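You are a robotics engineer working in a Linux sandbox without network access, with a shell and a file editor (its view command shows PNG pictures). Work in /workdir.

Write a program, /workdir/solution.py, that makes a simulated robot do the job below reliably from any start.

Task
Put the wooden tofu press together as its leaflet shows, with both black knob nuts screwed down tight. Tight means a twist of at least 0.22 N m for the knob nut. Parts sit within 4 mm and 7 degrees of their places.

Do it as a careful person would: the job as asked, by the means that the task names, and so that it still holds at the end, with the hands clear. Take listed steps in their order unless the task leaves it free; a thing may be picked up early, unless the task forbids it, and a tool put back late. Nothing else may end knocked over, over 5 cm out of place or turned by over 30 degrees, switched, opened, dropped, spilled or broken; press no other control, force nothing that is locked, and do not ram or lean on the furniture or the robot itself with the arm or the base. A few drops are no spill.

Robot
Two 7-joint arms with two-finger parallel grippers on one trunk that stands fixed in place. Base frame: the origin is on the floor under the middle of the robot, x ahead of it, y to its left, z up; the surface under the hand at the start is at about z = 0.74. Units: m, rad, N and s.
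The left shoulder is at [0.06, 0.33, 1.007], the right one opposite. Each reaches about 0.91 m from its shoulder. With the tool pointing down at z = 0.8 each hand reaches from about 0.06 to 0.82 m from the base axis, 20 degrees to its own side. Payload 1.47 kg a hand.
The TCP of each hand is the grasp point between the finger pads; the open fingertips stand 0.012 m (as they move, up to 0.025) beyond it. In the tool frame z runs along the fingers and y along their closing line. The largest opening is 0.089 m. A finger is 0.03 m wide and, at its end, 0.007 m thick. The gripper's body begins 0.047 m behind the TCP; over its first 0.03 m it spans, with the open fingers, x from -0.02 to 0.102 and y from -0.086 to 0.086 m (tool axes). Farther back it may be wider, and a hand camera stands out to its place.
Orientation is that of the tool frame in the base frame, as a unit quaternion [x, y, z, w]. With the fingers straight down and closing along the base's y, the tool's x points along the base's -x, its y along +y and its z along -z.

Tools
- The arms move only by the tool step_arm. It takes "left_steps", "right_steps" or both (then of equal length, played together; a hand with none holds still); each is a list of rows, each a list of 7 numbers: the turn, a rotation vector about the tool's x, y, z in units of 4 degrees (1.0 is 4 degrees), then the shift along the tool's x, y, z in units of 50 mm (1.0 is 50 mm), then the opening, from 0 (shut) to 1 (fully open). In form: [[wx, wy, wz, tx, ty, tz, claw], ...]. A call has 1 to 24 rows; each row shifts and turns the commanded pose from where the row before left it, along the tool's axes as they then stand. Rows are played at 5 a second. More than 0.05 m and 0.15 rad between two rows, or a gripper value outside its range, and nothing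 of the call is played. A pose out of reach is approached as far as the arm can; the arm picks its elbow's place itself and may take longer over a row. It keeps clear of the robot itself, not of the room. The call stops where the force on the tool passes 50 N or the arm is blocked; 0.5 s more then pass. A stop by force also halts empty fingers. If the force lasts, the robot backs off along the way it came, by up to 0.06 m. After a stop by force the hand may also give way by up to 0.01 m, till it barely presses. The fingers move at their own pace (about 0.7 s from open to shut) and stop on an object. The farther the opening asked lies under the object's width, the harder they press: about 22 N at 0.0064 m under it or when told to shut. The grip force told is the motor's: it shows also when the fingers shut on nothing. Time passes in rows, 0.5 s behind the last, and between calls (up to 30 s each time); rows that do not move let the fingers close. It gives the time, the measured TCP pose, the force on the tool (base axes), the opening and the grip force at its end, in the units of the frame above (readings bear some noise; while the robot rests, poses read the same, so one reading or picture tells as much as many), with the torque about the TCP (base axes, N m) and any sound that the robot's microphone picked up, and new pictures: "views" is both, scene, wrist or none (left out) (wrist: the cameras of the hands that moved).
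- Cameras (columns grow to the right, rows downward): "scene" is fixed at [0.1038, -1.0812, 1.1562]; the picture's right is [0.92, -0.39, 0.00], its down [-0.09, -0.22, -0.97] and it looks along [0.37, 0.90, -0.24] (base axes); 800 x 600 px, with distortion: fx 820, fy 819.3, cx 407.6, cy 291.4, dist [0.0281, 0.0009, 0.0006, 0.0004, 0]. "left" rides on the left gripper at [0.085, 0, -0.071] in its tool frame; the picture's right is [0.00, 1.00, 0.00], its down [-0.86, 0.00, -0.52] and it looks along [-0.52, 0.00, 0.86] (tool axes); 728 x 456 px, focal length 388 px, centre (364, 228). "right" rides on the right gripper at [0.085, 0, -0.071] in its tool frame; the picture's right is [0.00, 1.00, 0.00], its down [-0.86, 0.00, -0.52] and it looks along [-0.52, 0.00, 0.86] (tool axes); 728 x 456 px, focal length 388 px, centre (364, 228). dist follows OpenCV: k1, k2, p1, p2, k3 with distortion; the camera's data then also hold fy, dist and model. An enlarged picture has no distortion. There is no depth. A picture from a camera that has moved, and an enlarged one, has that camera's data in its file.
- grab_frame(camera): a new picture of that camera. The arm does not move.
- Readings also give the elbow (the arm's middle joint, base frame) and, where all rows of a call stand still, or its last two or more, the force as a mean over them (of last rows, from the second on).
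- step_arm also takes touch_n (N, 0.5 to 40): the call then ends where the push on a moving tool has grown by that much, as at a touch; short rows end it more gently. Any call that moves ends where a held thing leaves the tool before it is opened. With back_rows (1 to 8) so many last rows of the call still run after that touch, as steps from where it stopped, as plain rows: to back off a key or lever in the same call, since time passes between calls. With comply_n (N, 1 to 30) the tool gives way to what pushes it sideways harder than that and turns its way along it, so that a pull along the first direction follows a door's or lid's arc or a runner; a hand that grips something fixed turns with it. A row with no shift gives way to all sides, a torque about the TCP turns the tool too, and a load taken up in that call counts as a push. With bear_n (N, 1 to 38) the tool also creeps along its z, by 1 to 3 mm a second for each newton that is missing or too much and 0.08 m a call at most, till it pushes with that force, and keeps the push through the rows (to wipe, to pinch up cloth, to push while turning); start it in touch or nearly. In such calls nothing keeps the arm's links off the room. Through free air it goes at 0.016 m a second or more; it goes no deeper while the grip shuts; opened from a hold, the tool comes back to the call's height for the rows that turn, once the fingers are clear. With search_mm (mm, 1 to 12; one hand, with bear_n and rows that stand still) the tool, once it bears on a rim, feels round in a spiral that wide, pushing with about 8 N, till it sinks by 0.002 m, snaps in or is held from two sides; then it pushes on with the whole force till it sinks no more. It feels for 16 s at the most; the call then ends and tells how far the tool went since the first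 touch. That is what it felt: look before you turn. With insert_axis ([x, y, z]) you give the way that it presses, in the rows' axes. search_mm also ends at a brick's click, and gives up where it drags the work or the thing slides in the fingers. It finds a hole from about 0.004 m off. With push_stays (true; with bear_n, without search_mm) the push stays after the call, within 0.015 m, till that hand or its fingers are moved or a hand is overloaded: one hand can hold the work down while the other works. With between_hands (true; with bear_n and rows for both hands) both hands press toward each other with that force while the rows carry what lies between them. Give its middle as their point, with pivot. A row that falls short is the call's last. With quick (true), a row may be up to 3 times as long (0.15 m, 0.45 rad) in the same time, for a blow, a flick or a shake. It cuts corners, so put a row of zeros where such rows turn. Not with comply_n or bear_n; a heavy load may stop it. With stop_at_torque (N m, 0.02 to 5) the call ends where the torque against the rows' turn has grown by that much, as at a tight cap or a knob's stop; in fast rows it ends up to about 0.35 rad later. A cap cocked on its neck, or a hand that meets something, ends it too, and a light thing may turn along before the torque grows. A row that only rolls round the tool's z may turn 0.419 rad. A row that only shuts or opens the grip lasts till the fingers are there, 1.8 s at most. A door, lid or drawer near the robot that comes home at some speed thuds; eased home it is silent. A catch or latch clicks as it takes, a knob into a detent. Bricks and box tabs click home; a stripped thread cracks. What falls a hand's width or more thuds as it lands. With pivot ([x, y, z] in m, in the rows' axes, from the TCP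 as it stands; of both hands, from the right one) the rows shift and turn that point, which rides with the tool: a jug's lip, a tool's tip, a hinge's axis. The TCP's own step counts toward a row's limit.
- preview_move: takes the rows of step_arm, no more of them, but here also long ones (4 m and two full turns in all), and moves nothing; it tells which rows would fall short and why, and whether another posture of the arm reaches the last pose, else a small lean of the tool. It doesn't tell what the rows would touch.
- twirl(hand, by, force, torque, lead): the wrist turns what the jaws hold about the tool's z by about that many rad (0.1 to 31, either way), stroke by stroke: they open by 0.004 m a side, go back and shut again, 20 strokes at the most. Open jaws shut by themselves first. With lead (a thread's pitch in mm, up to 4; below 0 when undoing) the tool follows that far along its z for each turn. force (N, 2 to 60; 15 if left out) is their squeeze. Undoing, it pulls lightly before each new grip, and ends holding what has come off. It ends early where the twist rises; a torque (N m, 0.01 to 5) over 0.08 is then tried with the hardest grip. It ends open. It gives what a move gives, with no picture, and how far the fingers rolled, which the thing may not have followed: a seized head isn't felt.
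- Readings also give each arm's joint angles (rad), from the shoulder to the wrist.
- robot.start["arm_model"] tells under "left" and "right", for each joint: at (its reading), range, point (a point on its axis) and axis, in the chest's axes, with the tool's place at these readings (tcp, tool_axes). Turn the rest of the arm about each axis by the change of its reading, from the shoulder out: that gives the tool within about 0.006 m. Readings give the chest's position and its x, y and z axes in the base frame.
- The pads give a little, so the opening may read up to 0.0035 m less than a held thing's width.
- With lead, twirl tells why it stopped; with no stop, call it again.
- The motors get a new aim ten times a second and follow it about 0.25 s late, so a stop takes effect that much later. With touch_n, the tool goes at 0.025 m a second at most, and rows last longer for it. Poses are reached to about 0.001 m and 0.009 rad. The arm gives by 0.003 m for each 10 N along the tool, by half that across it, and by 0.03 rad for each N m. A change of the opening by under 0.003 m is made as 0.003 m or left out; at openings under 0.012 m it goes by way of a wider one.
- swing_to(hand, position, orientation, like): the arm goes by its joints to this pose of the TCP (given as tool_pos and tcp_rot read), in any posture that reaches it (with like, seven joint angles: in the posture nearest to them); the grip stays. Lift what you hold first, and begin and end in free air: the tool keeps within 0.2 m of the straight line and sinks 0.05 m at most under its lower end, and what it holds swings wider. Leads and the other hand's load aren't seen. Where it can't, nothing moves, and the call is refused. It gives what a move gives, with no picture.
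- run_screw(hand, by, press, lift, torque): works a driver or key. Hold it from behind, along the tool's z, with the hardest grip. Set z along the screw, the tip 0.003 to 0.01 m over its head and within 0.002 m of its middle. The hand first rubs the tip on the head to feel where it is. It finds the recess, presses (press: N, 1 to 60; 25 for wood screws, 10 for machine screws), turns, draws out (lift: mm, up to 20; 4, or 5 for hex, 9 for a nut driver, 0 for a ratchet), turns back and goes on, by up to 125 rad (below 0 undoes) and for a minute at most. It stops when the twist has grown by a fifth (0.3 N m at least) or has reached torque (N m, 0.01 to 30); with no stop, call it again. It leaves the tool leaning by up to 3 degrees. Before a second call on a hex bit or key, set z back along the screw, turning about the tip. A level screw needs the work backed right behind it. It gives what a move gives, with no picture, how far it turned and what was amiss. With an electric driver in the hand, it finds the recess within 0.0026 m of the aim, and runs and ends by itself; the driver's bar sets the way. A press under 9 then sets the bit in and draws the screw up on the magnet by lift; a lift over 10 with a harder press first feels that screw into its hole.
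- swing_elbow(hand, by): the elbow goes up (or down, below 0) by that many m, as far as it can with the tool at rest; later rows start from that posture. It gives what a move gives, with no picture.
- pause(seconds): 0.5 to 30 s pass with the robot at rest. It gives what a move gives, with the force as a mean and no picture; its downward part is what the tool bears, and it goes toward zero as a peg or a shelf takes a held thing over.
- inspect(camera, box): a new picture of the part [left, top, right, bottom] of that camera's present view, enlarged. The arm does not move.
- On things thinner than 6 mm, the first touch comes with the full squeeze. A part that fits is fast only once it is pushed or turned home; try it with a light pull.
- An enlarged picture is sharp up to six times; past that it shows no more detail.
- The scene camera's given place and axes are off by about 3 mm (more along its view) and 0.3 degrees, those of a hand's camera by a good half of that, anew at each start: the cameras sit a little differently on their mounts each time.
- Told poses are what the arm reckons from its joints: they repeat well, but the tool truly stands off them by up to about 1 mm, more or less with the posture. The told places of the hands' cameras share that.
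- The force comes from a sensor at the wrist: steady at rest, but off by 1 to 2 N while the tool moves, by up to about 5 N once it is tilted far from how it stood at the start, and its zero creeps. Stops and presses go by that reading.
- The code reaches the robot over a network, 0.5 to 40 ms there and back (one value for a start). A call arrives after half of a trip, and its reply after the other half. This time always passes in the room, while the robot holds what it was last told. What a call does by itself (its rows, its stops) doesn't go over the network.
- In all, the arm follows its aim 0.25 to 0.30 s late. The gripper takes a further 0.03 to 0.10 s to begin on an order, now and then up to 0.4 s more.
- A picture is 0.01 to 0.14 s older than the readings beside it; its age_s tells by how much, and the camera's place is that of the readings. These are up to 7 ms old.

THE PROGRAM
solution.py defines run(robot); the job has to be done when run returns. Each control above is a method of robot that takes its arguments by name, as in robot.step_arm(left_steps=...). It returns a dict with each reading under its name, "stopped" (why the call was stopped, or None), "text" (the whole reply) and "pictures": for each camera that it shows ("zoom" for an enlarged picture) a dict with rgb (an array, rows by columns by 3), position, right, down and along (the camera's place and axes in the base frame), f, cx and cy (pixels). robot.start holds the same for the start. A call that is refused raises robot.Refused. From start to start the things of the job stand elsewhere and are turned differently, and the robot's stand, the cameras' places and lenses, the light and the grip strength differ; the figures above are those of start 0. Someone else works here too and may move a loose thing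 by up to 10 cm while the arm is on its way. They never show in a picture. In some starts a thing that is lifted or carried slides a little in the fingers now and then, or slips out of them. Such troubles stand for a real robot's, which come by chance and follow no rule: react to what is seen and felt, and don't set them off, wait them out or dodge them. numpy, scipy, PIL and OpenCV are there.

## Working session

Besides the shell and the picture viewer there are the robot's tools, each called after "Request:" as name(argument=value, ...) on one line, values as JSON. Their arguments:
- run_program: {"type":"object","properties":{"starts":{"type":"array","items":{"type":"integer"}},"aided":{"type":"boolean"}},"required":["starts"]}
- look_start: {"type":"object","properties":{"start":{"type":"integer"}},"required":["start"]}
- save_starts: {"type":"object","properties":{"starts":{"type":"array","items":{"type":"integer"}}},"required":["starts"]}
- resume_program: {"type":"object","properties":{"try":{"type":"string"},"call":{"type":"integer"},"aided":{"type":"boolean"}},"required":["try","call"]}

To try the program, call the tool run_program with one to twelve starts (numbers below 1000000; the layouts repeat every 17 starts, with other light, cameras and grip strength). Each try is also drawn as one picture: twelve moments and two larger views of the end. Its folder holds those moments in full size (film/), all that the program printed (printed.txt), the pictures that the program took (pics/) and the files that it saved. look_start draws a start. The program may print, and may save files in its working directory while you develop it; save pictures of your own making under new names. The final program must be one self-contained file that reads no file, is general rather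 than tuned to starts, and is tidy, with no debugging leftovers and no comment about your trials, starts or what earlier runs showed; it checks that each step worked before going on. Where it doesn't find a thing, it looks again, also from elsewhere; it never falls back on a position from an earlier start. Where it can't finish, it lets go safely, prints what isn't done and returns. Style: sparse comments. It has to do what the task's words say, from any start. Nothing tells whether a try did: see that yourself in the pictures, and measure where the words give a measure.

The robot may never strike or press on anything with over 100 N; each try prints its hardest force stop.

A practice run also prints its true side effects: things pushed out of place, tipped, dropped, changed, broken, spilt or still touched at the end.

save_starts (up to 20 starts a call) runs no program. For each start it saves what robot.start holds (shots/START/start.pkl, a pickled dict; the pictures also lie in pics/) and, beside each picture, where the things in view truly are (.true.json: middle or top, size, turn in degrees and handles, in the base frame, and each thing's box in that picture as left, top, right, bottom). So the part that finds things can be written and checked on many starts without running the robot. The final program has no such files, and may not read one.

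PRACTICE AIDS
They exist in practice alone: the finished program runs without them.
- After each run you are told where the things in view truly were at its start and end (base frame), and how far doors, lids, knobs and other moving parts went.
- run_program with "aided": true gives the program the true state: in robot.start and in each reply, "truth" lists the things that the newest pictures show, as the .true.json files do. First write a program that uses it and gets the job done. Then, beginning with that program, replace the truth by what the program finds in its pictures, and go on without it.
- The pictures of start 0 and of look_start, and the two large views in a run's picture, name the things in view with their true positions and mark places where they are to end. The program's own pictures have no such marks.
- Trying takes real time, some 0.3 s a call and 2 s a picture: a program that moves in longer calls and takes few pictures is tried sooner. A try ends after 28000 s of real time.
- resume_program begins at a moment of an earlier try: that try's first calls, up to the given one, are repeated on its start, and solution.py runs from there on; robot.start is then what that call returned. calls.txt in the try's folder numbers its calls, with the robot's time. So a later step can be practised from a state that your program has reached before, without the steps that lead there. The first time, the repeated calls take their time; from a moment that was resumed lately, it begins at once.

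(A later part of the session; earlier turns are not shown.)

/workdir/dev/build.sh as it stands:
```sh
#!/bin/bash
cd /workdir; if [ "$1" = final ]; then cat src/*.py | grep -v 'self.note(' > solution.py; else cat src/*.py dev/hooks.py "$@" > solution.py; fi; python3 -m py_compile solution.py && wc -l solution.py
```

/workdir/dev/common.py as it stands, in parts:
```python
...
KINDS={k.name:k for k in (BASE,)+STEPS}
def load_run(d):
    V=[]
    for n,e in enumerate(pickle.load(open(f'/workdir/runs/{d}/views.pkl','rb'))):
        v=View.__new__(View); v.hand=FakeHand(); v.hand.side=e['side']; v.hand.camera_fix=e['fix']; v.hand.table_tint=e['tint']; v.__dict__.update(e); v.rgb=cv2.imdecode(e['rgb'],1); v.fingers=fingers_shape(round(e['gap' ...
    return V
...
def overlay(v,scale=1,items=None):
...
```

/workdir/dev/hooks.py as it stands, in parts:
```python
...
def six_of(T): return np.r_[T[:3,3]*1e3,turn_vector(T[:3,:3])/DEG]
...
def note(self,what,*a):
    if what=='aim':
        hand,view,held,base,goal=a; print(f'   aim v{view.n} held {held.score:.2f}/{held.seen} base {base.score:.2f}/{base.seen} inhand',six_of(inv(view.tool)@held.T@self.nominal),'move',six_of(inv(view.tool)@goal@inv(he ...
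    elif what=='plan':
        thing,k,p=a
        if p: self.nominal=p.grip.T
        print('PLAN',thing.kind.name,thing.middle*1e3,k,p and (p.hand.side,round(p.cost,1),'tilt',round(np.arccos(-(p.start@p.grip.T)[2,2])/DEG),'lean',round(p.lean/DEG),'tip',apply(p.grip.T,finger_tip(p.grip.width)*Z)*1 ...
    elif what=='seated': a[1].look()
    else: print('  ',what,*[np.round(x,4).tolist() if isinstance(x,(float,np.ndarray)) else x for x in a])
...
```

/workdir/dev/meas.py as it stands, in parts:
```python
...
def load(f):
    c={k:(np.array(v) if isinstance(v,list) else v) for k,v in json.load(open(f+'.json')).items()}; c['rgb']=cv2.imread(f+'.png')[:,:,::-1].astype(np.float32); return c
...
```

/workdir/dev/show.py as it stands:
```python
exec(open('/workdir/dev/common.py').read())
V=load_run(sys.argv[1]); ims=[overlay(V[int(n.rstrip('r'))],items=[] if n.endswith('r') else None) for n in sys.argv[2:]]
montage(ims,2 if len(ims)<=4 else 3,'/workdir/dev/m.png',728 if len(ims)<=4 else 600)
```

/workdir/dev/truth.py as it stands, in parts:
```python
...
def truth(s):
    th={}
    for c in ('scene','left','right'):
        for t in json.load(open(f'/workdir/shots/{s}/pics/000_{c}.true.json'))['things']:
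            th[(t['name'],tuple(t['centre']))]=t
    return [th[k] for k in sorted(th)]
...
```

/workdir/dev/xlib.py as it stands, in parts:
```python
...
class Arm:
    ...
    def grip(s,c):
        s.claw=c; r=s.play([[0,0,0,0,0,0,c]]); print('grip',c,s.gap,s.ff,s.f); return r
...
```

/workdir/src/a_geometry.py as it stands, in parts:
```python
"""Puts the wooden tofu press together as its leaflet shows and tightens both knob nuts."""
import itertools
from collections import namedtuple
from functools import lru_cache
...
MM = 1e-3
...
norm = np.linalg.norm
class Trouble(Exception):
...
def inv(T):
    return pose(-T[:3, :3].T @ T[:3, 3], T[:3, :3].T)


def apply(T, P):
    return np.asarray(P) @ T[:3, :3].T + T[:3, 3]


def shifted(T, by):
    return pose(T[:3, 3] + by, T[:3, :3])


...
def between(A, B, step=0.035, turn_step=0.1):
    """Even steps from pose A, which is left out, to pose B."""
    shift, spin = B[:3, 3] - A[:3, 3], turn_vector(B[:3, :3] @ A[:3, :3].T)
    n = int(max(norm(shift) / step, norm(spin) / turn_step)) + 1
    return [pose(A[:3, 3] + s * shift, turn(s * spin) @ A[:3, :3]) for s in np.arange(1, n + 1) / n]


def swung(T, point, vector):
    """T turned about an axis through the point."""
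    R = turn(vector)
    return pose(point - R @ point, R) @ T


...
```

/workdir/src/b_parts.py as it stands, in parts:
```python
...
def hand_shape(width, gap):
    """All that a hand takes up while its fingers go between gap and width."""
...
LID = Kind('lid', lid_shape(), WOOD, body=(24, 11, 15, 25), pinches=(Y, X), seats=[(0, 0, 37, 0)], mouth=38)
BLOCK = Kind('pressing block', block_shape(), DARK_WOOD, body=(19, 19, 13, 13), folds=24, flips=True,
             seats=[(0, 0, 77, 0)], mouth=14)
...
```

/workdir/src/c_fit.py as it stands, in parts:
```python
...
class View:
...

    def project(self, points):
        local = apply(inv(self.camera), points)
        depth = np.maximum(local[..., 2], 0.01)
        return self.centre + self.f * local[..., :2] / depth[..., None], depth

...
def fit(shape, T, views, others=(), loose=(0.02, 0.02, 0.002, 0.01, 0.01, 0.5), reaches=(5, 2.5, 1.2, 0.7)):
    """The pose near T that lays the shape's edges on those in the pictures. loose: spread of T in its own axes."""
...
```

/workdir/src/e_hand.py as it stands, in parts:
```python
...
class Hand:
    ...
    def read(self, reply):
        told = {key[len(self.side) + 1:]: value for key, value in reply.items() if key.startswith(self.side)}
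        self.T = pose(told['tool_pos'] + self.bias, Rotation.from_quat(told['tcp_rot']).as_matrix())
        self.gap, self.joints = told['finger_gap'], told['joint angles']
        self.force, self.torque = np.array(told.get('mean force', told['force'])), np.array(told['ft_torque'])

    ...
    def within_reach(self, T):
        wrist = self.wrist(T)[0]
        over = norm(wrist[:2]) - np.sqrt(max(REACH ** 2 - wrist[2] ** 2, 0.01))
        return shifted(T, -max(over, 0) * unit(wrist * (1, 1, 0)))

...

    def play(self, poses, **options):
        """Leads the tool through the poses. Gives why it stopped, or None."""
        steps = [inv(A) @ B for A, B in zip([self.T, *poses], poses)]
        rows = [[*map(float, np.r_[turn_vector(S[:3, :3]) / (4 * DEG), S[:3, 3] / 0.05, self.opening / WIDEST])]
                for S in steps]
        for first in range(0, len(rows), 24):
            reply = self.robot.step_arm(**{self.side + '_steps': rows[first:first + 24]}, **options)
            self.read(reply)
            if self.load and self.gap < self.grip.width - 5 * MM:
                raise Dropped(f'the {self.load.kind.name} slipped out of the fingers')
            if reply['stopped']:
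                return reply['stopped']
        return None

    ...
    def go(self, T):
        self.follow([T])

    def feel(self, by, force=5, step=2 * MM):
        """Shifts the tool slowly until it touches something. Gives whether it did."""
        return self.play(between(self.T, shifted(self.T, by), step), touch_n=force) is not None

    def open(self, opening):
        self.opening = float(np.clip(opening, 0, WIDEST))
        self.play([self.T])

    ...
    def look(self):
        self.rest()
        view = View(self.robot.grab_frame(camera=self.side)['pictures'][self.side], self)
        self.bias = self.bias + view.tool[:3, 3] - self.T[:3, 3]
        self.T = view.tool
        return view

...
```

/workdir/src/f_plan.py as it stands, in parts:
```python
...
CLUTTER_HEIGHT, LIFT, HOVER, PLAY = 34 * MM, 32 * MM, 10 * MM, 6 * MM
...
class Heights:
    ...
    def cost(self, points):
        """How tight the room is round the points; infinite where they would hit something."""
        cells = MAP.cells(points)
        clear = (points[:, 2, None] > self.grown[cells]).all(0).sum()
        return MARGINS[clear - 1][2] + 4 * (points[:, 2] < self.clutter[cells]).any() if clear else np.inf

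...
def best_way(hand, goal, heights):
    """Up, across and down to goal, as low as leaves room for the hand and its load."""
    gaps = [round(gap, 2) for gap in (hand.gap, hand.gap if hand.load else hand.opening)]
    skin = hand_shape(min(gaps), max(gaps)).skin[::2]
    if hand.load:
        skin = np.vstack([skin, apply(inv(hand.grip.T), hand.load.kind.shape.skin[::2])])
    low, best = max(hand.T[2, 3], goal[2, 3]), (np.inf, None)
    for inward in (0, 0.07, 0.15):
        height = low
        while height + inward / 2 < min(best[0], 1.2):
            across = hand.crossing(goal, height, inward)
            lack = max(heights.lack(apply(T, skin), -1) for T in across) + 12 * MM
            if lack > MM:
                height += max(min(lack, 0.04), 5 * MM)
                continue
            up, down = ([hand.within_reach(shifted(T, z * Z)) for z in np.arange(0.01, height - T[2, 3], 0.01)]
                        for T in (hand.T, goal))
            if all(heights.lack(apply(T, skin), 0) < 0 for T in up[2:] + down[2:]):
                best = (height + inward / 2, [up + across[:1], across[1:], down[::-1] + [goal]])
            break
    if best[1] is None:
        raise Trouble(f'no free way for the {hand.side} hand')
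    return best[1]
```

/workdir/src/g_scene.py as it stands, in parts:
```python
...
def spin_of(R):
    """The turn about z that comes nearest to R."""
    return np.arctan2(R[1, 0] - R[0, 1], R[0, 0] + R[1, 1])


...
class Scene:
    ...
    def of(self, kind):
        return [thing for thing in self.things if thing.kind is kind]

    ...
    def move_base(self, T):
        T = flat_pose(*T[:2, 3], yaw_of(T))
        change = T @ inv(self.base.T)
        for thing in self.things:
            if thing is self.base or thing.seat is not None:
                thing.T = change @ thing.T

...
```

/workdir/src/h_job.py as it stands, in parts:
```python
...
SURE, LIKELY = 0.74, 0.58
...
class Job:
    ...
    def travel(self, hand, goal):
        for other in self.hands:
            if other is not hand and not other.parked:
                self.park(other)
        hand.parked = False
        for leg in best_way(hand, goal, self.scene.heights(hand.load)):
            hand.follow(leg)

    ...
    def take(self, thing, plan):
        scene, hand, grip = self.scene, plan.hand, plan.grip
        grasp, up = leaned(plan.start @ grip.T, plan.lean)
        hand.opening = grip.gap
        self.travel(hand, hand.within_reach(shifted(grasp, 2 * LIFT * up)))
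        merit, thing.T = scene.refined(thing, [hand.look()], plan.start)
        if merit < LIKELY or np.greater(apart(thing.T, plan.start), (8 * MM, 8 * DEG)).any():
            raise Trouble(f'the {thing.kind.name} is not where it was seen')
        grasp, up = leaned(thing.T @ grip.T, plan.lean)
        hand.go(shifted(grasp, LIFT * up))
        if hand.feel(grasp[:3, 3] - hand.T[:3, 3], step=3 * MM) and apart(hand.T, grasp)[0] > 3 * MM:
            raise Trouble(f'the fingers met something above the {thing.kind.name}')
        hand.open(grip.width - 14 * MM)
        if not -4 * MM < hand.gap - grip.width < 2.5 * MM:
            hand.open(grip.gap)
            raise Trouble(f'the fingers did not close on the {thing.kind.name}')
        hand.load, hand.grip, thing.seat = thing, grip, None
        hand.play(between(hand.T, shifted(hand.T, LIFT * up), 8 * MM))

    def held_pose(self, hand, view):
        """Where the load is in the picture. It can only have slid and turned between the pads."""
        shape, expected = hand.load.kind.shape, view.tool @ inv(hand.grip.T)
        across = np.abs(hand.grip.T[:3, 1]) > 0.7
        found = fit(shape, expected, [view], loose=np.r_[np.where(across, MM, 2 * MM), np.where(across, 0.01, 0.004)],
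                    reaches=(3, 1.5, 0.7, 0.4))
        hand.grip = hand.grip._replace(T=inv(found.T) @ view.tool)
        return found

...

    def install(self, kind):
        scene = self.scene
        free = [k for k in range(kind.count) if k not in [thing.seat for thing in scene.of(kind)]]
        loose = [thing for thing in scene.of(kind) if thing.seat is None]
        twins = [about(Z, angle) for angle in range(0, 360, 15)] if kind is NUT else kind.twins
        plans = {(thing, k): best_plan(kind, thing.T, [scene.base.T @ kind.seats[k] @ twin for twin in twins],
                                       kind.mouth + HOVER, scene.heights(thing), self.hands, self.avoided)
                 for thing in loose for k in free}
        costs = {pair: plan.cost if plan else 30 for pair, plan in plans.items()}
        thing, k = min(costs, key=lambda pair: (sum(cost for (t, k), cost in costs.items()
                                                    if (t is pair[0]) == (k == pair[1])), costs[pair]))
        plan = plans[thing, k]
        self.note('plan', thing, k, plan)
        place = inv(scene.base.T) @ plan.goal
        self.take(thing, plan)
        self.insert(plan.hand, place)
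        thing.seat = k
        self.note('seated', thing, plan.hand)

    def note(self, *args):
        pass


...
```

View /workdir/start0/pics/000_scene.png

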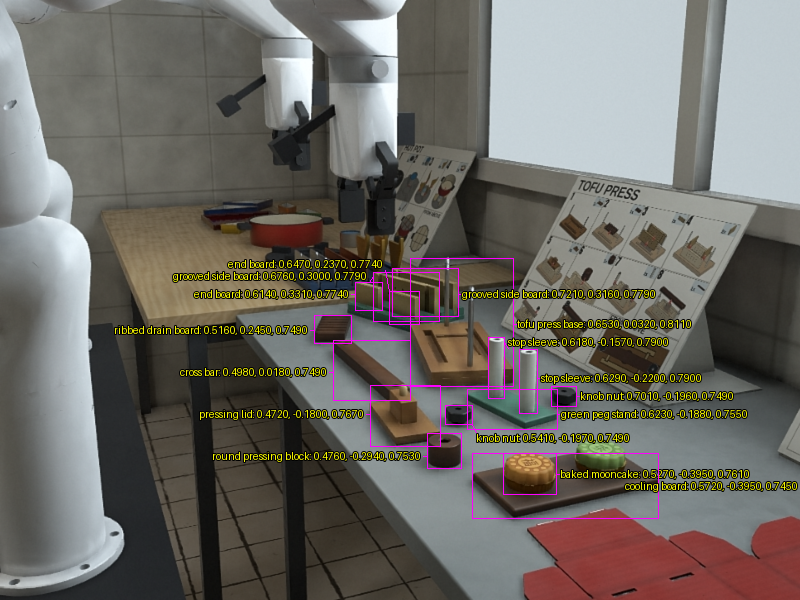

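```bash
cd /workdir && ls runs/009_start0 runs/009_start0/pics | head -80; cat runs/009_start0/printed.txt | cut -c1-220; cat dev/x.py; cat dev/plan0.py dev/truth.py
```

```text
runs/009_start0:
calls.txt
film
film.png
pics
printed.txt
solution.py
views.pkl

runs/009_start0/pics:
000_left.json
000_left.png
000_right.json
000_right.png
000_scene.json
000_scene.png
010_left.json
010_left.png
015_left.json
015_left.png
028_right.json
028_right.png
033_right.json
033_right.png
041_right.json
041_right.png
048_right.json
048_right.png
054_right.json
054_right.png
060_right.json
060_right.png
070_left.json
070_left.png
076_left.json
076_left.png
082_left.json
082_left.png
088_left.json
088_left.png
094_left.json
094_left.png
105_left.json
105_left.png
111_left.json
111_left.png
117_left.json
117_left.png
129_left.json
129_left.png
132_left.json
132_left.png
136_left.json
136_left.png
139_left.json
139_left.png
145_left.json
145_left.png
153_left.json
153_left.png
163_left.json
163_left.png
166_left.json
166_left.png
169_left.json
169_left.png
172_left.json
172_left.png
179_left.json
179_left.png
185_left.json
185_left.png
194_left.json
194_left.png
198_left.json
198_left.png
201_left.json
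201_left.png
206_left.json
206_left.png
PLAN drain board [515.5  245.82 749.  ] 0 ('left', np.float64(2.9), 'tilt', 0, 'lean', 0, 'tip', array([22.,  0., 11.]))
   refined v12 drain board 0.98 [-0.   -0.04  0.11]
   aim v13 held 0.94/343 base 0.96/192 inhand [ 0.36 -0.13  0.45  0.05  0.07 -0.06] move [-0.18  0.14 -0.28 -0.13 -0.    0.05]
   down -0.0011 [-1.5, 0.8, 3.2]
PLAN side board [675.77 299.65 779.  ] 1 ('left', np.float64(0.7), 'tilt', 10, 'lean', 0, 'tip', array([-14.,   0.,  38.]))
   refined v15 side board 0.96 [0.34 0.27 0.28]
   aim v16 held 0.99/57 base 0.93/231 inhand [-0.35 -0.1   1.27  0.01 -0.1   0.02] move [ 0.87  0.1  -1.75 -0.12  0.09  0.41]
   aim v17 held 0.99/57 base 0.93/230 inhand [-0.3  -0.14  1.55 -0.01 -0.16  0.08] move [ 0.39  0.16 -0.27 -0.02  0.17 -0.15]
   aim v18 held 0.99/57 base 0.93/231 inhand [-0.3  -0.18  1.64 -0.03 -0.17  0.1 ] move [-0.7  -0.01  0.09 -0.02  0.13 -0.18]
   aim v19 held 0.99/57 base 0.93/230 inhand [-0.47 -0.26  1.8  -0.05 -0.16  0.16] move [ 0.59  0.35 -0.48  0.06 -0.39 -0.17]
   down -0.0005 [-0.7, 0.2, 0.5]
PLAN side board [721.06 315.24 779.  ] 0 ('left', np.float64(1.3), 'tilt', 10, 'lean', 0, 'tip', array([-14.,   0.,  38.]))
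   refined v21 side board 0.92 [ 0.89 -0.11  0.04]
   aim v22 held 0.99/57 base 0.91/101 inhand [-0.58 -0.17 -0.05 -0.01  0.05  0.05] move [ 0.46 -0.28  0.76 -0.03 -0.01 -0.15]
   aim v23 held 0.99/57 base 0.92/106 inhand [-0.65 -0.17  0.13 -0.03  0.05  0.07] move [-0.51  0.5  -0.71 -0.07  0.02 -0.21]
   aim v24 held 0.99/57 base 0.91/101 inhand [-0.66 -0.21  0.26 -0.01  0.03  0.1 ] move [ 0.03 -0.28 -0.3   0.45 -0.4  -0.12]
   aim v25 held 0.98/57 base 0.92/103 inhand [-0.69 -0.16  0.2  -0.05  0.03  0.06] move [ 0.32  0.3  -0.03 -0.17 -0.02  0.34]
   down 0.0006 [-0.5, 0.4, 0.6]
PLAN end board [647.46 236.56 774.  ] 0 ('left', np.float64(4.1), 'tilt', 25, 'lean', 0, 'tip', array([ 0.,  0., 13.]))
   refined v27 end board 0.95 [0.92 0.35 0.33]
   aim v28 held 0.96/65 base 0.88/421 inhand [ 1.89 -0.07 -1.19 -0.01 -0.23  0.01] move [-1.33  0.56  1.27  0.1   0.18  0.17]
   aim v29 held 0.98/67 base 0.89/424 inhand [ 2.03 -0.12 -1.26 -0.01 -0.31  0.02] move [-0.54 -0.36 -0.51  0.13  0.36  0.17]
   aim v30 held 0.95/68 base 0.90/368 inhand [ 2.35 -0.12 -1.42 -0.02 -0.28  0.03] move [-0.26 -0.29  0.95 -0.26 -0.35  0.  ]
   down 0.054 [-0.6, 0.4, 0.2]
   aim v31 held 0.94/67 base 0.88/425 inhand [ 2.46 -0.11 -1.75 -0.02 -0.27  0.04] move [-0.52  0.37  1.38  0.38  0.34 -0.3 ]
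   down 0.055 [-0.7, 0.1, 0.2]
   aim v32 held 0.96/67 base 0.91/423 inhand [ 1.8  -0.12 -1.62 -0.03 -0.41  0.05] move [ 0.04 -0.07 -0.63 -0.2  -0.04 -0.05]
   down 0.0535 [-0.4, 0.4, -0.1]
   aim v33 held 0.97/65 base 0.90/364 inhand [ 2.05 -0.12 -1.9  -0.03 -0.43  0.05] move [-0.25  0.07  0.89  0.18 -0.04  0.15]
   down 0.0539 [-0.5, 0.2, 0.4]
   aim v34 held 0.95/67 base 0.90/418 inhand [ 2.17 -0.12 -2.26 -0.03 -0.33  0.06] move [ 0.07 -0.07  0.6  -0.25 -0.14 -0.1 ]
   down 0.0538 [-0.4, 0.7, -0.1]
   aim v35 held 0.95/68 base 0.90/369 inhand [ 2.2  -0.1  -2.6  -0.02 -0.12  0.04] move [ 0.1   0.46  0.56  0.2  -0.4   0.18]
   down 0.0529 [-0.4, 0.1, 0.0]
Traceback (most recent call last):
  File "solution.py", line 1319, in run
    try: _run(robot)
         ~~~~^^^^^^^
  File "solution.py", line 1276, in run
    job.install(kind)
    ~~~~~~~~~~~^^^^^^
  File "solution.py", line 1263, in install
    self.insert(plan.hand, place)
    ~~~~~~~~~~~^^^^^^^^^^^^^^^^^^
  File "solution.py", line 1246, in insert
    raise Trouble(f'the {thing.kind.name} does not go in')
<run_path>.Trouble: the end board does not go in

def run(robot):
    h=Hand(robot,'left'); H=Heights([],np.zeros(MAP.size))
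    for leg in best_way(h,h.facing(np.array([.653,.032,.76]),0.24,0.2,1.0),H): h.follow(leg)
    B=flat_pose(.653,.032,-106*DEG); v=h.look(); f=fit(BASE.shape,B,[v],loose=FREE); B=f.T; C0=v.tool; T0=v.tool
    for axis in (X,Y,Z):
        for i in range(7):
            h.play([shifted(h.T,axis*0.3*MM)]); v=h.look()
            f=fit(BASE.shape,B,[v],loose=FREE,reaches=(2.5,1.2,.7,.7)); C=B@inv(f.T)@v.tool
            p=0.06*Z
            print('seen',(apply(C,p)-apply(C0,p))*1e3,turn_vector(C[:3,:3]@C0[:3,:3].T)/DEG,'told',(apply(v.tool,p)-apply(T0,p))*1e3,turn_vector(v.tool[:3,:3]@T0[:3,:3].T)/DEG)
exec(open('/workdir/dev/common.py').read())
sys.path.insert(0,'/workdir/dev'); from truth import truth
key={'tofu press base':BASE,'ribbed drain board':DRAIN,'grooved side board':SIDE,'end board':END,'pressing lid':LID,'round pressing block':BLOCK,'stop sleeve':SLEEVE,'cross bar':BAR,'knob nut':NUT}
class R: pass
t0=time.time()
for k in STEPS: print(k.name,len(grips(k)),end='; ')
print(time.time()-t0, len(hand_shape(0.012,0.024).skin))
for s in map(int,sys.argv[1:]):
    r=R(); r.start=pickle.load(open(f'/workdir/shots/{s}/start.pkl','rb')); hands=[Hand(r,h) for h in('left','right')]
    W=[[key[t['name']],flat_pose(*t['centre'][:2],t['yaw']*DEG+(np.pi if key[t['name']] is SIDE else np.pi/6 if key[t['name']] is NUT else 0),t['foot_top_z'][0]),None] for t in truth(s) if t['name'] in key]
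    B=[w for w in W if w[0] is BASE][0][1]
    far=apply(B,BASE.shape.skin)[:,0].max(); leaf=flat_pose(far+.03,B[1,3]+.03,-np.pi/2)
    out=[]; t0=time.time()
    for kind in STEPS:
        free=list(range(kind.count))
        for w in [w for w in W if w[0] is kind]:
            H=Heights([(v[0].shape,v[1]) for v in W if v is not w]+[(LEAFLET_BULK,leaf)],np.zeros(MAP.size))
            tw=[about(Z,a) for a in range(0,360,15)] if kind is NUT else kind.twins
            goals=[B@kind.seats[i]@t for i in free for t in tw]
            p=best_plan(kind,w[1],goals,kind.mouth+HOVER,H,hands,[])
            if p is None: out.append(f'{kind.name[:5]}:NONE'); i=free[0]; w[1]=B@kind.seats[i]
            else:
                i=min(free,key=lambda i:norm(apply(B@kind.seats[i],kind.middle)-apply(p.goal,kind.middle))); w[1]=p.goal
                Tt=p.start@p.grip.T
                out.append(f"{kind.name[:5]}:{p.hand.side[0]}{p.cost:.0f}/t{np.arccos(-Tt[2,2])/DEG:.0f}"+(f'L{p.lean/DEG:.0f}' if p.lean else ''))
            free.remove(i)
    print(s,' '.join(out),f'{time.time()-t0:.0f}s')
import json, pickle, numpy as np
def truth(s):
    th={}
    for c in ('scene','left','right'):
        for t in json.load(open(f'/workdir/shots/{s}/pics/000_{c}.true.json'))['things']:
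            th[(t['name'],tuple(t['centre']))]=t
    return [th[k] for k in sorted(th)]
if __name__=='__main__':
    short={'tofu press base':'base','ribbed drain board':'drain','grooved side board':'side','end board':'end','pressing lid':'lid','round pressing block':'block','stop sleeve':'slv','cross bar':'bar','knob nut':'nut'}
    oth=set()
    for s in range(17):
        st=pickle.load(open(f'/workdir/shots/{s}/start.pkl','rb'))
        T=truth(s)
        print(s,' '.join(f"{short[t['name']]}({t['centre'][0]*1e3:.0f},{t['centre'][1]*1e3:.0f}"+(f",{t['yaw']:.0f})" if short[t['name']] in('base','drain','side','lid','bar') else ')') for t in T if t['name'] in short))
        oth|={t['name'] for t in T if t['name'] not in short}
    print(oth)
```

```bash
cd /workdir && python3 dev/show.py 009_start0 27 28r 28 35
```

```text
(no output)
```

View /workdir/dev/m.png

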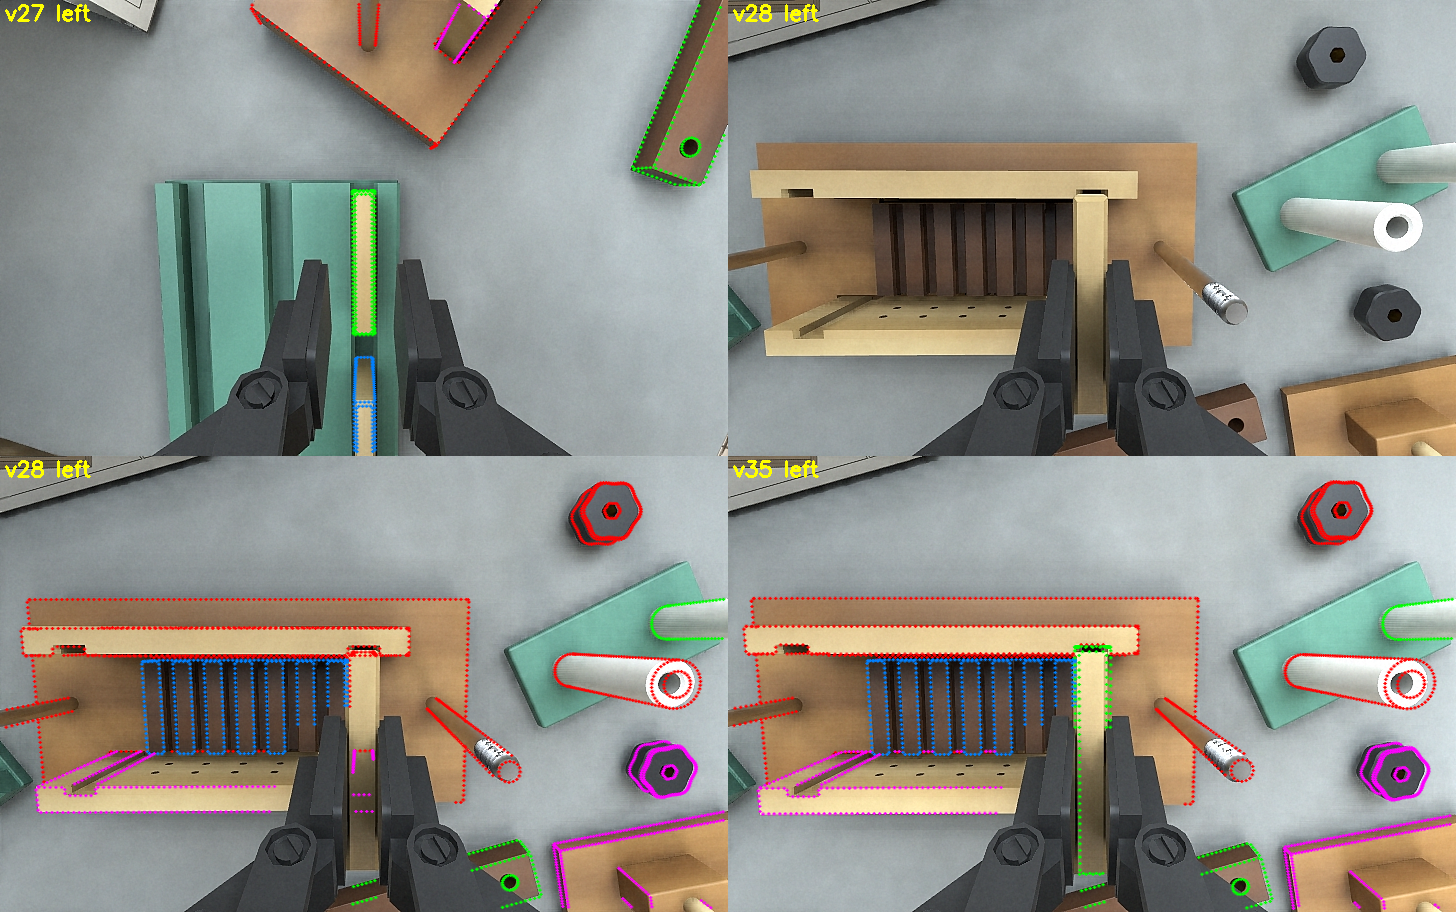

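```bash
cd /workdir && python3 - <<'E'
import re
p='src/c_fit.py'; s=open(p).read()
s=s.replace('''    def project(self, points):
        local = apply(inv(self.camera)''','''    def from_tool(self):
        """The same picture with the tool's frame for the world."""
        view = copy.copy(self)
        view.tool = np.eye(4)
        return view

    def project(self, points):
        local = apply(inv(self.camera)''')
open(p,'w').write(s)
p='src/a_geometry.py'; s=open(p).read()
s=s.replace('import itertools\n','import copy\nimport itertools\n')
open(p,'w').write(s)
p='src/h_job.py'; s=open(p).read()
a=s.index('    def held_pose'); b=s.index('    def install')
s=s[:a]+'''    def held_pose(self, hand, views):
        """Where the load sits in the hand. It can only have slid and turned between the pads."""
        across = np.abs(hand.grip.T[:3, 1]) > 0.7
        loose = np.r_[np.where(across, MM, 2 * MM), np.where(across, 0.01, 0.004)]
        return fit(hand.load.kind.shape, inv(hand.grip.T), [view.from_tool() for view in views], loose=loose,
                   reaches=(3, 1.5, 0.7, 0.4))

    def aim(self, hand, place, views, offset):
        """Brings the load just over its place on the base. Gives how far down it has to go from there."""
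        scene, thing = self.scene, hand.load
        kind = thing.kind
        for _ in range(3):
            view = hand.look()
            views.append(view)
            held = self.held_pose(hand, [views[0], view])
            thing.T = view.tool @ held.T
            base = scene.fit(scene.base, [view], loose=(0.01, 0.01, 0.003, 0.004, 0.004, 0.1), reaches=(5, 2.5, 1.2, 0.6))
            if base.score < LIKELY:
                raise Trouble('the base is not where it was seen')
            scene.move_base(base.T)
            goal = base.T @ place
            if kind is BLOCK:
                lid = scene.of(LID)[0]
                T = base.T @ inv(scene.base.T) @ lid.T
                peg = scene.fit(lid, [view], T, loose=(2 * MM, 2 * MM, MM, 0.005, 0.005, 0.02), reaches=(2.5, 1.2, 0.6))
                goal = shifted(goal, apply(peg.T, 0.05 * Z) - apply(T, 0.05 * Z))
            if kind.folds > 2:
                goal = swung(goal, goal[:3, 3], Z * spin_of(thing.T[:3, :3] @ goal[:3, :3].T))
            goal = shifted(goal, (kind.mouth + HOVER) * base.T[:3, 2] + offset)
            miss = apply(goal, kind.shape.skin) - apply(thing.T, kind.shape.skin)
            self.note('aim', hand, view, held, base, goal)
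            if len(views) > 1 and norm(miss[:, :2], axis=1).max() < 0.7 * MM:
                break
            hand.go(goal @ inv(held.T))
        return held.T, apply(hand.T @ held.T, kind.middle)[2] - apply(base.T @ place, kind.middle)[2]

    def release(self, hand):
        thing, hand.load = hand.load, None
        thing.T = hand.T @ inv(hand.grip.T)
        hand.open(hand.grip.gap)
        hand.play(between(hand.T, hand.within_reach(shifted(hand.T, LIFT * Z)), 8 * MM))

    def insert(self, hand, place):
        """Lowers the load into its place on the base and lets go."""
        scene, thing = self.scene, hand.load
        over = shifted(scene.base.T @ place @ hand.grip.T, (thing.kind.mouth + HOVER) * Z)
        heights, skin = scene.heights(thing), hand.skin()
        asides = [hand.within_reach(shifted(over, 9 * MM * (x * over[:3, 0] + y * over[:3, 1]) * (1, 1, 0) + z * Z))
                  for z in (6 * MM, 20 * MM) for x in (-1, 1) for y in (-1, 1)]
        self.travel(hand, min(asides, key=lambda T: heights.cost(apply(T, skin))))
        views = []
        for attempt in range(6):
            held, depth = self.aim(hand, place, views, np.zeros(3))
            start = hand.T
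            hand.feel(-(depth + 4 * MM) * Z, force=6)
            left = depth - (start[2, 3] - hand.T[2, 3])
            self.note('down', left, hand.force)
            if left < 2.5 * MM:
                self.release(hand)
                thing.T = scene.base.T @ place
                return
            hand.go(shifted(hand.T, (start[2, 3] - hand.T[2, 3]) * Z))
        raise Trouble(f'the {thing.kind.name} does not go in')

'''+s[b:]
open(p,'w').write(s)
p='src/e_hand.py'; s=open(p).read()
s=s.replace('''    def play(self, poses''','''    def skin(self):
        """Points on the hand and its load, in the tool's axes."""
        gaps = [round(gap, 2) for gap in (self.gap, self.gap if self.load else self.opening)]
        skin = hand_shape(min(gaps), max(gaps)).skin[::2]
        return np.vstack([skin, apply(inv(self.grip.T), self.load.kind.shape.skin[::2])]) if self.load else skin

    def play(self, poses''')
open(p,'w').write(s)
p='src/f_plan.py'; s=open(p).read()
a=s.index('    gaps = [round(gap, 2)'); b=s.index('    low, best = max(hand.T')
s=s[:a]+'    skin = hand.skin()\n'+s[b:]
open(p,'w').write(s)
p='dev/hooks.py'; s=open(p).read()
s=s.replace("six_of(inv(view.tool)@held.T@self.nominal),'move',six_of(inv(view.tool)@goal@inv(held.T)@view.tool)","six_of(held.T@self.nominal),'move',six_of(inv(view.tool)@goal@inv(held.T))")
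open(p,'w').write(s)
E
dev/build.sh
```

```text
1336 solution.py
```

Request:
run_program(starts=[0])

```text
start 0: the program ran to its end; ended at 293 s after 203 calls; force stops 0; side effects: tp end0 is still touched; picture: runs/011_start0/film.png
truly, at the start (base frame, m): tofu press base middle [0.653, 0.032, 0.811], turned -106.0 degrees; ribbed drain board middle [0.516, 0.245, 0.749], turned 66.0 degrees; grooved side board middle [0.676, 0.3, 0.779], turned -70.0 degrees; end board middle [0.647, 0.237, 0.774], turned -70.0 degrees; grooved side board middle [0.721, 0.316, 0.779], turned -70.0 degrees; end board middle [0.614, 0.331, 0.774], turned -70.0 degrees; pressing lid middle [0.472, -0.18, 0.767], turned -95.0 degrees; round pressing block middle [0.476, -0.294, 0.753], turned 168.0 degrees; stop sleeve middle [0.618, -0.157, 0.79], turned 101.0 degrees; stop sleeve middle [0.629, -0.22, 0.79], turned 101.0 degrees; cross bar middle [0.498, 0.018, 0.749], turned -90.0 degrees; knob nut middle [0.701, -0.196, 0.749], turned 103.0 degrees; knob nut middle [0.541, -0.197, 0.749], turned -5.0 degrees; baked mooncake middle [0.527, -0.395, 0.761], turned -100.0 degrees; green peg stand middle [0.623, -0.188, 0.755], turned -79.0 degrees; cooling board middle [0.572, -0.395, 0.745], turned -90.0 degrees
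truly, at the end (base frame, m): tofu press base middle [0.653, 0.032, 0.811], turned -106.0 degrees; ribbed drain board middle [0.653, 0.031, 0.768], turned 74.0 degrees; grooved side board middle [0.618, 0.041, 0.785], turned 74.0 degrees; end board middle [0.63, -0.029, 0.851], turned -16.0 degrees; grooved side board middle [0.688, 0.021, 0.785], turned -106.0 degrees; end board middle [0.614, 0.331, 0.774], turned -70.0 degrees; pressing lid middle [0.472, -0.18, 0.767], turned -95.0 degrees; round pressing block middle [0.476, -0.294, 0.753], turned 168.0 degrees; stop sleeve middle [0.618, -0.157, 0.79], turned 101.0 degrees; stop sleeve middle [0.629, -0.22, 0.79], turned 101.0 degrees; cross bar middle [0.498, 0.018, 0.749], turned -90.0 degrees; knob nut middle [0.701, -0.196, 0.749], turned 103.0 degrees; knob nut middle [0.541, -0.197, 0.749], turned -5.0 degrees; green peg stand middle [0.623, -0.188, 0.755], turned -79.0 degrees; tofu press leaflet middle [0.896, -0.05, 0.873], turned -91.0 degrees; red gift box left front ear middle [0.452, -0.557, 0.741], turned to -0.0 degrees (shut 90.0, open 0.0)
truly, parts that move: red gift box left front ear turns from 90 (shut) to 0 (open) degrees: -0 at the start, -0 to -0 on the way, -0 at the end; red gift box front wall turns from 90 (shut) to 0 (open) degrees: 0 at the start, 0 to 0 on the way, 0 at the end; red gift box left outer wall turns from 90 (shut) to 0 (open) degrees: -0 at the start, -0 to -0 on the way, -0 at the end
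ld 0.97/116 base 0.87/106 inhand [-1.88 -0.08  0.51  0.03  0.03 -0.  ] move [ 0.12 -0.61 -0.4  -0.33 -0.12  0.24]
   down -0.0002 [-0.4, 0.1, 4.0]
PLAN end board [647.36 236.89 774.  ] 0 ('left', np.float64(4.1), 'tilt', 25, 'lean', 0, 'tip', array([ 0.,  0., 39.]))
   refined v26 end board 0.96 [-0.4   0.24 -0.01]
   aim v27 held 0.93/122 base 0.87/404 inhand [-1.32 -0.11  0.08 -0.    0.17  0.01] move [ 5.98  9.95  9.38 -0.3  -0.27  0.23]
   aim v28 held 0.95/132 base 0.89/378 inhand [ 1.93 -0.07 -1.8   0.   -0.34 -0.02] move [-2.71 -0.4   1.93  0.09  0.81  0.46]
   aim v29 held 0.96/134 base 0.91/424 inhand [ 1.91 -0.15 -1.61 -0.04 -0.32  0.06] move [-0.7   0.17 -0.07  0.12  0.1  -0.62]
   down 0.0544 [-0.7, -0.1, 0.0]
   aim v30 held 0.95/130 base 0.87/422 inhand [ 1.21 -0.13 -1.8  -0.02  0.26  0.02] move [ 0.54 -0.19  0.19 -0.13 -0.74  0.15]
   down 0.0533 [-0.4, 0.1, -0.4]
   aim v31 held 0.90/128 base 0.88/366 inhand [ 0.74 -0.17 -1.31 -0.03  0.45  0.05] move [ 1.03  0.08  0.28 -0.12 -1.09  0.17]
   aim v32 held 0.90/126 base 0.91/426 inhand [-0.5  -0.14 -1.19 -0.01 -0.11  0.01] move [ 1.45 -0.34 -0.32  0.18  0.53  0.37]
   aim v33 held 0.91/128 base 0.92/427 inhand [ 0.54 -0.14 -1.41 -0.03 -0.26  0.06] move [-0.94  0.46  0.39  0.03  0.16 -0.31]
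   down 0.0513 [0.0, 0.3, -0.1]
   aim v34 held 0.89/126 base 0.90/369 inhand [-1.15 -0.14  0.1   0.01  0.29 -0.02] move [ 1.26 -0.34 -2.19 -0.2  -0.4   0.21]
   down 0.0482 [-0.6, 0.1, 0.4]
   aim v35 held 0.88/130 base 0.90/427 inhand [-0.3  -0.17 -1.75 -0.02  0.21  0.02] move [ 0.32 -0.21 -0.22 -0.2  -0.32  0.15]
   down 0.0497 [-0.4, 0.5, -0.1]
   aim v36 held 0.92/128 base 0.90/427 inhand [ 0.33 -0.13 -0.64 -0.01 -0.42  0.  ] move [-0.67 -0.15 -1.32 -0.18  0.26  0.16]
   aim v37 held 0.90/130 base 0.90/422 inhand [ 1.25 -0.12 -1.41 -0.02  0.01  0.02] move [-0.99 -0.04  0.61  0.08 -0.52 -0.31]
   aim v38 held 0.89/130 base 0.89/424 inhand [ 1.02 -0.14 -1.41 -0.02  0.04  0.03] move [ 0.43  0.04  0.14 -0.17 -0.05  0.09]
   down 0.049 [-0.5, 0.1, 0.2]
Traceback (most recent call last):
  File "solution.py", line 1333, in run
    try: _run(robot)
         ~~~~^^^^^^^
  File "solution.py", line 1290, in run
    job.install(kind)
    ~~~~~~~~~~~^^^^^^
  File "solution.py", line 1277, in install
    self.insert(plan.hand, place)
    ~~~~~~~~~~~^^^^^^^^^^^^^^^^^^
  File "solution.py", line 1260, in insert
    raise Trouble(f'the {thing.kind.name} does not go in')
<run_path>.Trouble: the end board does not go in
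```

```bash
cd /workdir && cat > dev/crop.py <<'E'
exec(open('/workdir/dev/common.py').read())
V=load_run(sys.argv[1]); x0,y0,x1,y1=map(int,sys.argv[2].split(',')); k=int(sys.argv[3]); ims=[]
for n in sys.argv[4:]:
    v=V[int(n.rstrip('r'))]; it=[]
    if not n.endswith('r'):
        it=[(KINDS[nm].shape,T) for nm,T,_ in v.things]
    ims.append(overlay(v,k,it)[y0*k:y1*k,x0*k:x1*k])
cv2.imwrite('/workdir/dev/m.png',np.hstack(ims)[:,:,::-1])
E
python3 dev/crop.py 011_start0 310,160,420,440 3 27r 28r 30r 34r 36r
```

```text
(no output)
```

View /workdir/dev/m.png

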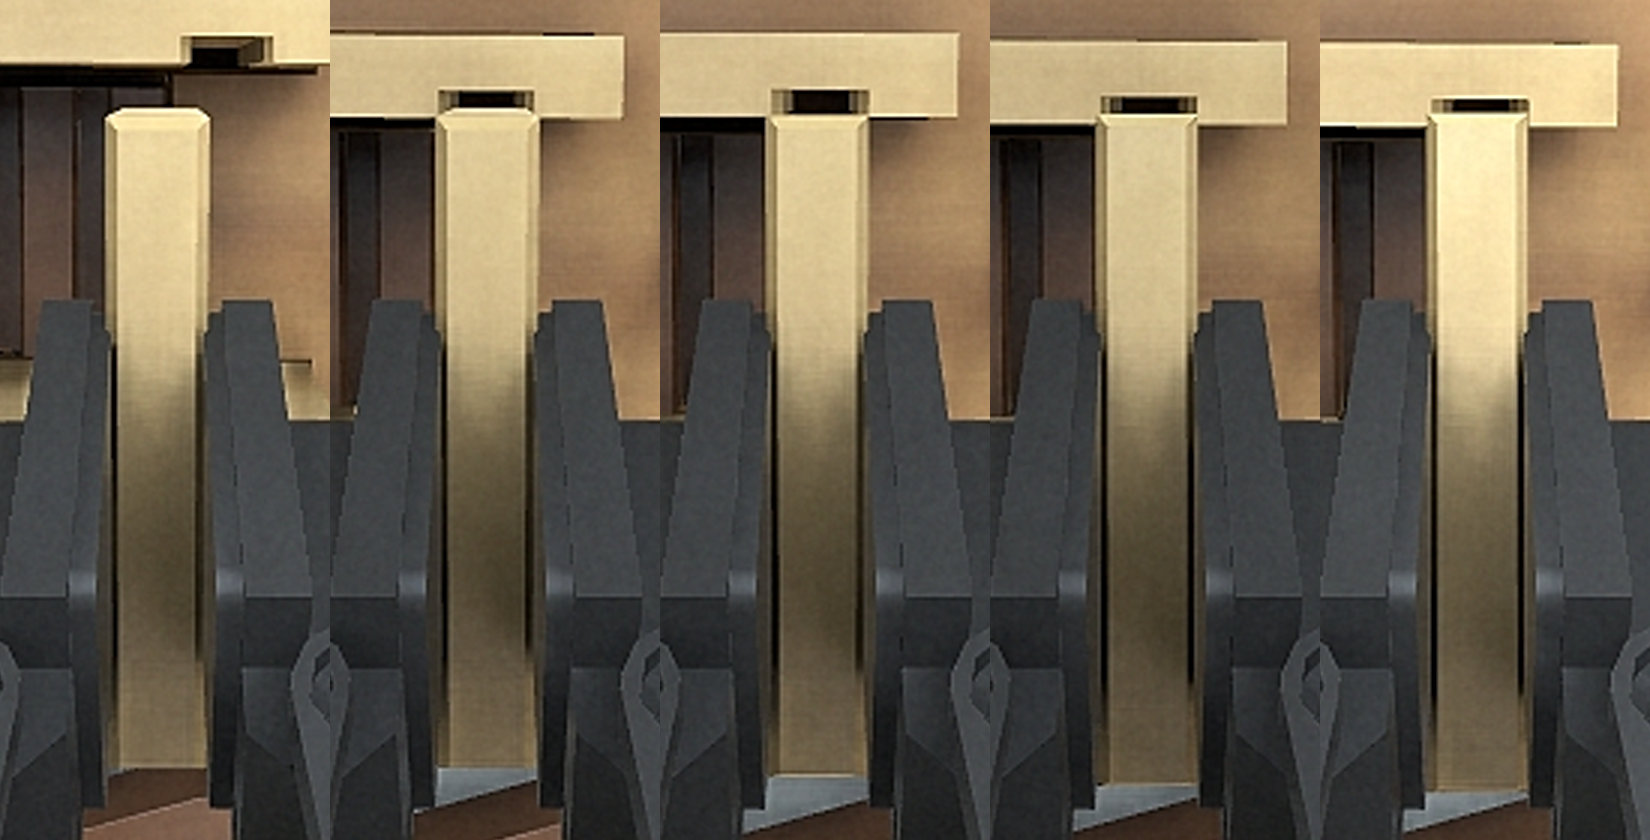

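```bash
cd /workdir && python3 - <<'E'
import pickle,numpy as np,json,sys
sys.path.insert(0,'dev'); from truth import truth
np.set_printoptions(precision=2,suppress=True,linewidth=200)
for s in range(17):
    st=pickle.load(open(f'shots/{s}/start.pkl','rb')); p=st['pictures']['scene']
    b=[t for t in truth(s) if t['name']=='tofu press base'][0]
    print(s,np.array(p['position']),np.array(p['along']),round(p['f']),p['rgb'].shape[:2],np.array(p.get('dist',[0]))[:2],'base',b['centre'][:2],b['yaw'])
print(p.keys())
E
cat dev/xlib.py | head -40; ls runs/004_start0/pics | grep zoom | head -3
```

```text
0 [ 0.1  -1.08  1.16] [ 0.37  0.9  -0.24] 820 (600, 800) [0.03 0.  ] base [0.653, 0.032] -106.0
1 [ 0.24 -0.76  1.23] [ 0.43  0.79 -0.42] 800 (600, 800) [0.03 0.  ] base [0.639, -0.02] -98.0
2 [0.15 0.78 1.25] [ 0.41 -0.78 -0.46] 708 (600, 800) [0.03 0.  ] base [0.652, 0.057] -92.0
3 [0.13 1.2  1.25] [ 0.31 -0.89 -0.33] 820 (600, 800) [0.03 0.  ] base [0.605, 0.114] -97.0
4 [0.19 0.83 1.17] [ 0.43 -0.84 -0.33] 735 (600, 800) [0.03 0.  ] base [0.671, 0.068] -87.0
5 [0.17 0.82 1.15] [ 0.43 -0.82 -0.37] 707 (600, 800) [0.03 0.  ] base [0.63, 0.091] -88.0
6 [-0.1   1.05  1.34] [ 0.56 -0.73 -0.39] 820 (600, 800) [0.03 0.  ] base [0.721, 0.112] 111.0
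7 [-0.28  1.14  1.32] [ 0.65 -0.7  -0.31] 820 (600, 800) [0.03 0.  ] base [0.703, 0.058] -113.0
8 [0.11 0.77 1.13] [ 0.46 -0.82 -0.33] 754 (600, 800) [0.03 0.  ] base [0.659, 0.034] -78.0
9 [0.36 0.9  1.15] [ 0.27 -0.9  -0.35] 749 (600, 800) [0.03 0.  ] base [0.686, 0.08] 87.0
10 [-0.01  0.66  1.18] [ 0.67 -0.64 -0.37] 690 (600, 800) [0.03 0.  ] base [0.696, 0.151] 2.0
11 [0.02 0.92 1.17] [ 0.49 -0.8  -0.34] 820 (600, 800) [0.03 0.  ] base [0.522, 0.146] 98.0
12 [ 0.38 -0.78  1.25] [ 0.22  0.87 -0.44] 769 (600, 800) [0.03 0.  ] base [0.647, 0.065] -83.0
13 [ 0.19 -0.77  1.06] [ 0.4   0.88 -0.26] 741 (600, 800) [0.03 0.  ] base [0.596, 0.055] -101.0
14 [ 0.09 -0.76  1.29] [ 0.52  0.72 -0.46] 806 (600, 800) [0.03 0.  ] base [0.642, -0.077] -176.0
15 [-0.05  0.68  1.08] [ 0.74 -0.62 -0.25] 820 (600, 800) [0.03 0.  ] base [0.666, 0.112] -81.0
16 [ 0.11 -0.69  1.08] [ 0.59  0.77 -0.25] 820 (600, 800) [0.03 0.  ] base [0.703, 0.044] -112.0
dict_keys(['position', 'right', 'down', 'along', 'f', 'cx', 'cy', 'fy', 'dist', 'model', 'age_s', 'rgb'])
import numpy as np, time
from scipy.spatial.transform import Rotation as Rot
def rz(a): return Rot.from_rotvec([0,0,a]).as_matrix()
DOWN=np.diag([-1.,1,-1])
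def tool(yaw,tilt=0):
    return rz(np.radians(yaw))@DOWN@Rot.from_rotvec([0,np.radians(tilt),0]).as_matrix()
class Arm:
    def __init__(s,robot,side):
        s.robot=robot; s.side=side; s.claw=1.0; s.upd(robot.start)
    def upd(s,r):
        s.p=np.array(r[s.side+'_tool_pos']); s.R=Rot.from_quat(r[s.side+'_tcp_rot']).as_matrix()
        s.q=np.array(r[s.side+'_joint angles']); s.f=np.array(r[s.side+'_force']); s.t=np.array(r[s.side+'_ft_torque']); s.gap=r[s.side+'_finger_gap']; s.ff=r[s.side+'_finger_force']; s.r=r
    def rows(s,p,R,step=0.04,turn=0.12):
        rv=Rot.from_matrix(s.R.T@R).as_rotvec(); d=np.array(p)-s.p
        n=max(1,int(np.ceil(np.linalg.norm(d)/step)),int(np.ceil(np.linalg.norm(rv)/turn)))
        out=[]
        for i in range(n):
            Ri=s.R@Rot.from_rotvec(rv*i/n).as_matrix()
            out.append([*(rv/n/np.radians(4)),*(Ri.T@d/n/0.05),s.claw])
        return [[float(x) for x in r] for r in out]
    def play(s,rows,**kw):
        for i in range(0,len(rows),24):
            r=s.robot.step_arm(**{s.side+'_steps':rows[i:i+24]},**kw); s.upd(r)
            if r['stopped']: break
        return r
    def move(s,p,R=None,step=0.04,turn=0.12,**kw):
        R=s.R if R is None else R
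        r=s.play(s.rows(p,R,step,turn),**kw)
        print(s.side,'move',np.round(p,4),'err mm',np.round((s.p-p)*1e3,1),'deg',np.round(np.degrees(Rot.from_matrix(s.R@R.T).as_rotvec()),2),'q',s.q,'F',s.f,'T',s.t,r['stopped'],'t',r['time_s'])
        return r
    def grip(s,c):
        s.claw=c; r=s.play([[0,0,0,0,0,0,c]]); print('grip',c,s.gap,s.ff,s.f); return r
    def pic(s): return s.robot.grab_frame(camera=s.side)
    def zoom(s,box): return s.robot.inspect(camera=s.side,box=[int(b) for b in box])
    def view(s,target,dist,yaw,tilt):
        R=tool(yaw,tilt); along=R@np.array([-0.5167,0,0.8562]); c=np.array(target)-along*dist
        return s.move(c-R@np.array([0.085,0,-0.071]),R)
003_zoom.json
003_zoom.png
007_zoom.json
```

```bash
cd /workdir && python3 - <<'E'
import json
for t in json.load(open('shots/0/pics/000_scene.true.json'))['things'][:5]: print(t)
p='src/h_job.py'; s=open(p).read()
s=s.replace("np.r_[np.where(across, MM, 2 * MM), np.where(across, 0.01, 0.004)]","np.r_[np.where(across, MM, 0.4 * MM), np.where(across, 0.003, 0.004)]").replace("reaches=(3, 1.5, 0.7, 0.4))","reaches=(0.8, 0.5))")
s=s.replace('''        hand.load, hand.grip, thing.seat = thing, grip, None
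''','''        held = inv(hand.T) @ thing.T
        slid = (apply(held, thing.kind.middle) - apply(inv(grip.T), thing.kind.middle)) * (1, 0, 1)
        hand.load, hand.grip, thing.seat = thing, grip._replace(T=inv(shifted(inv(grip.T), slid))), None
        self.note('gripped', hand, slid)
''')
open(p,'w').write(s)
p='dev/hooks.py'; s=open(p).read()
s=s.replace("    elif what=='seated'","    elif what=='gripped':\n        self.nominal=a[0].grip.T; v=a[0].look(); f=self.held_pose(a[0],[v]); print(f'   gripped v{v.n} gap {a[0].gap} slid',a[1]*1e3,f'{f.score:.2f}',six_of(f.T@self.nominal))\n    elif what=='seated'")
open(p,'w').write(s)
E
dev/build.sh
```

```text
{'name': 'tofu press base', 'centre': [0.653, 0.032, 0.811], 'size': [0.25, 0.12, 0.143], 'yaw': -106.0, 'tilt': 0, 'foot_top_z': [0.74, 0.883], 'box': [410, 258, 513, 386]}
{'name': 'ribbed drain board', 'centre': [0.516, 0.245, 0.749], 'size': [0.111, 0.051, 0.018], 'yaw': 66.0, 'tilt': 0, 'foot_top_z': [0.74, 0.758], 'box': [314, 315, 351, 343]}
{'name': 'grooved side board', 'centre': [0.676, 0.3, 0.779], 'size': [0.17, 0.012, 0.062], 'yaw': -70.0, 'tilt': 0, 'foot_top_z': [0.748, 0.81], 'box': [373, 272, 439, 321]}
{'name': 'end board', 'centre': [0.647, 0.237, 0.774], 'size': [0.067, 0.01, 0.052], 'yaw': -70.0, 'tilt': 0, 'foot_top_z': [0.748, 0.8], 'box': [389, 291, 419, 324]}
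{'name': 'grooved side board', 'centre': [0.721, 0.316, 0.779], 'size': [0.17, 0.012, 0.062], 'yaw': -70.0, 'tilt': 0, 'foot_top_z': [0.748, 0.81], 'box': [392, 268, 458, 316]}
1341 solution.py
```

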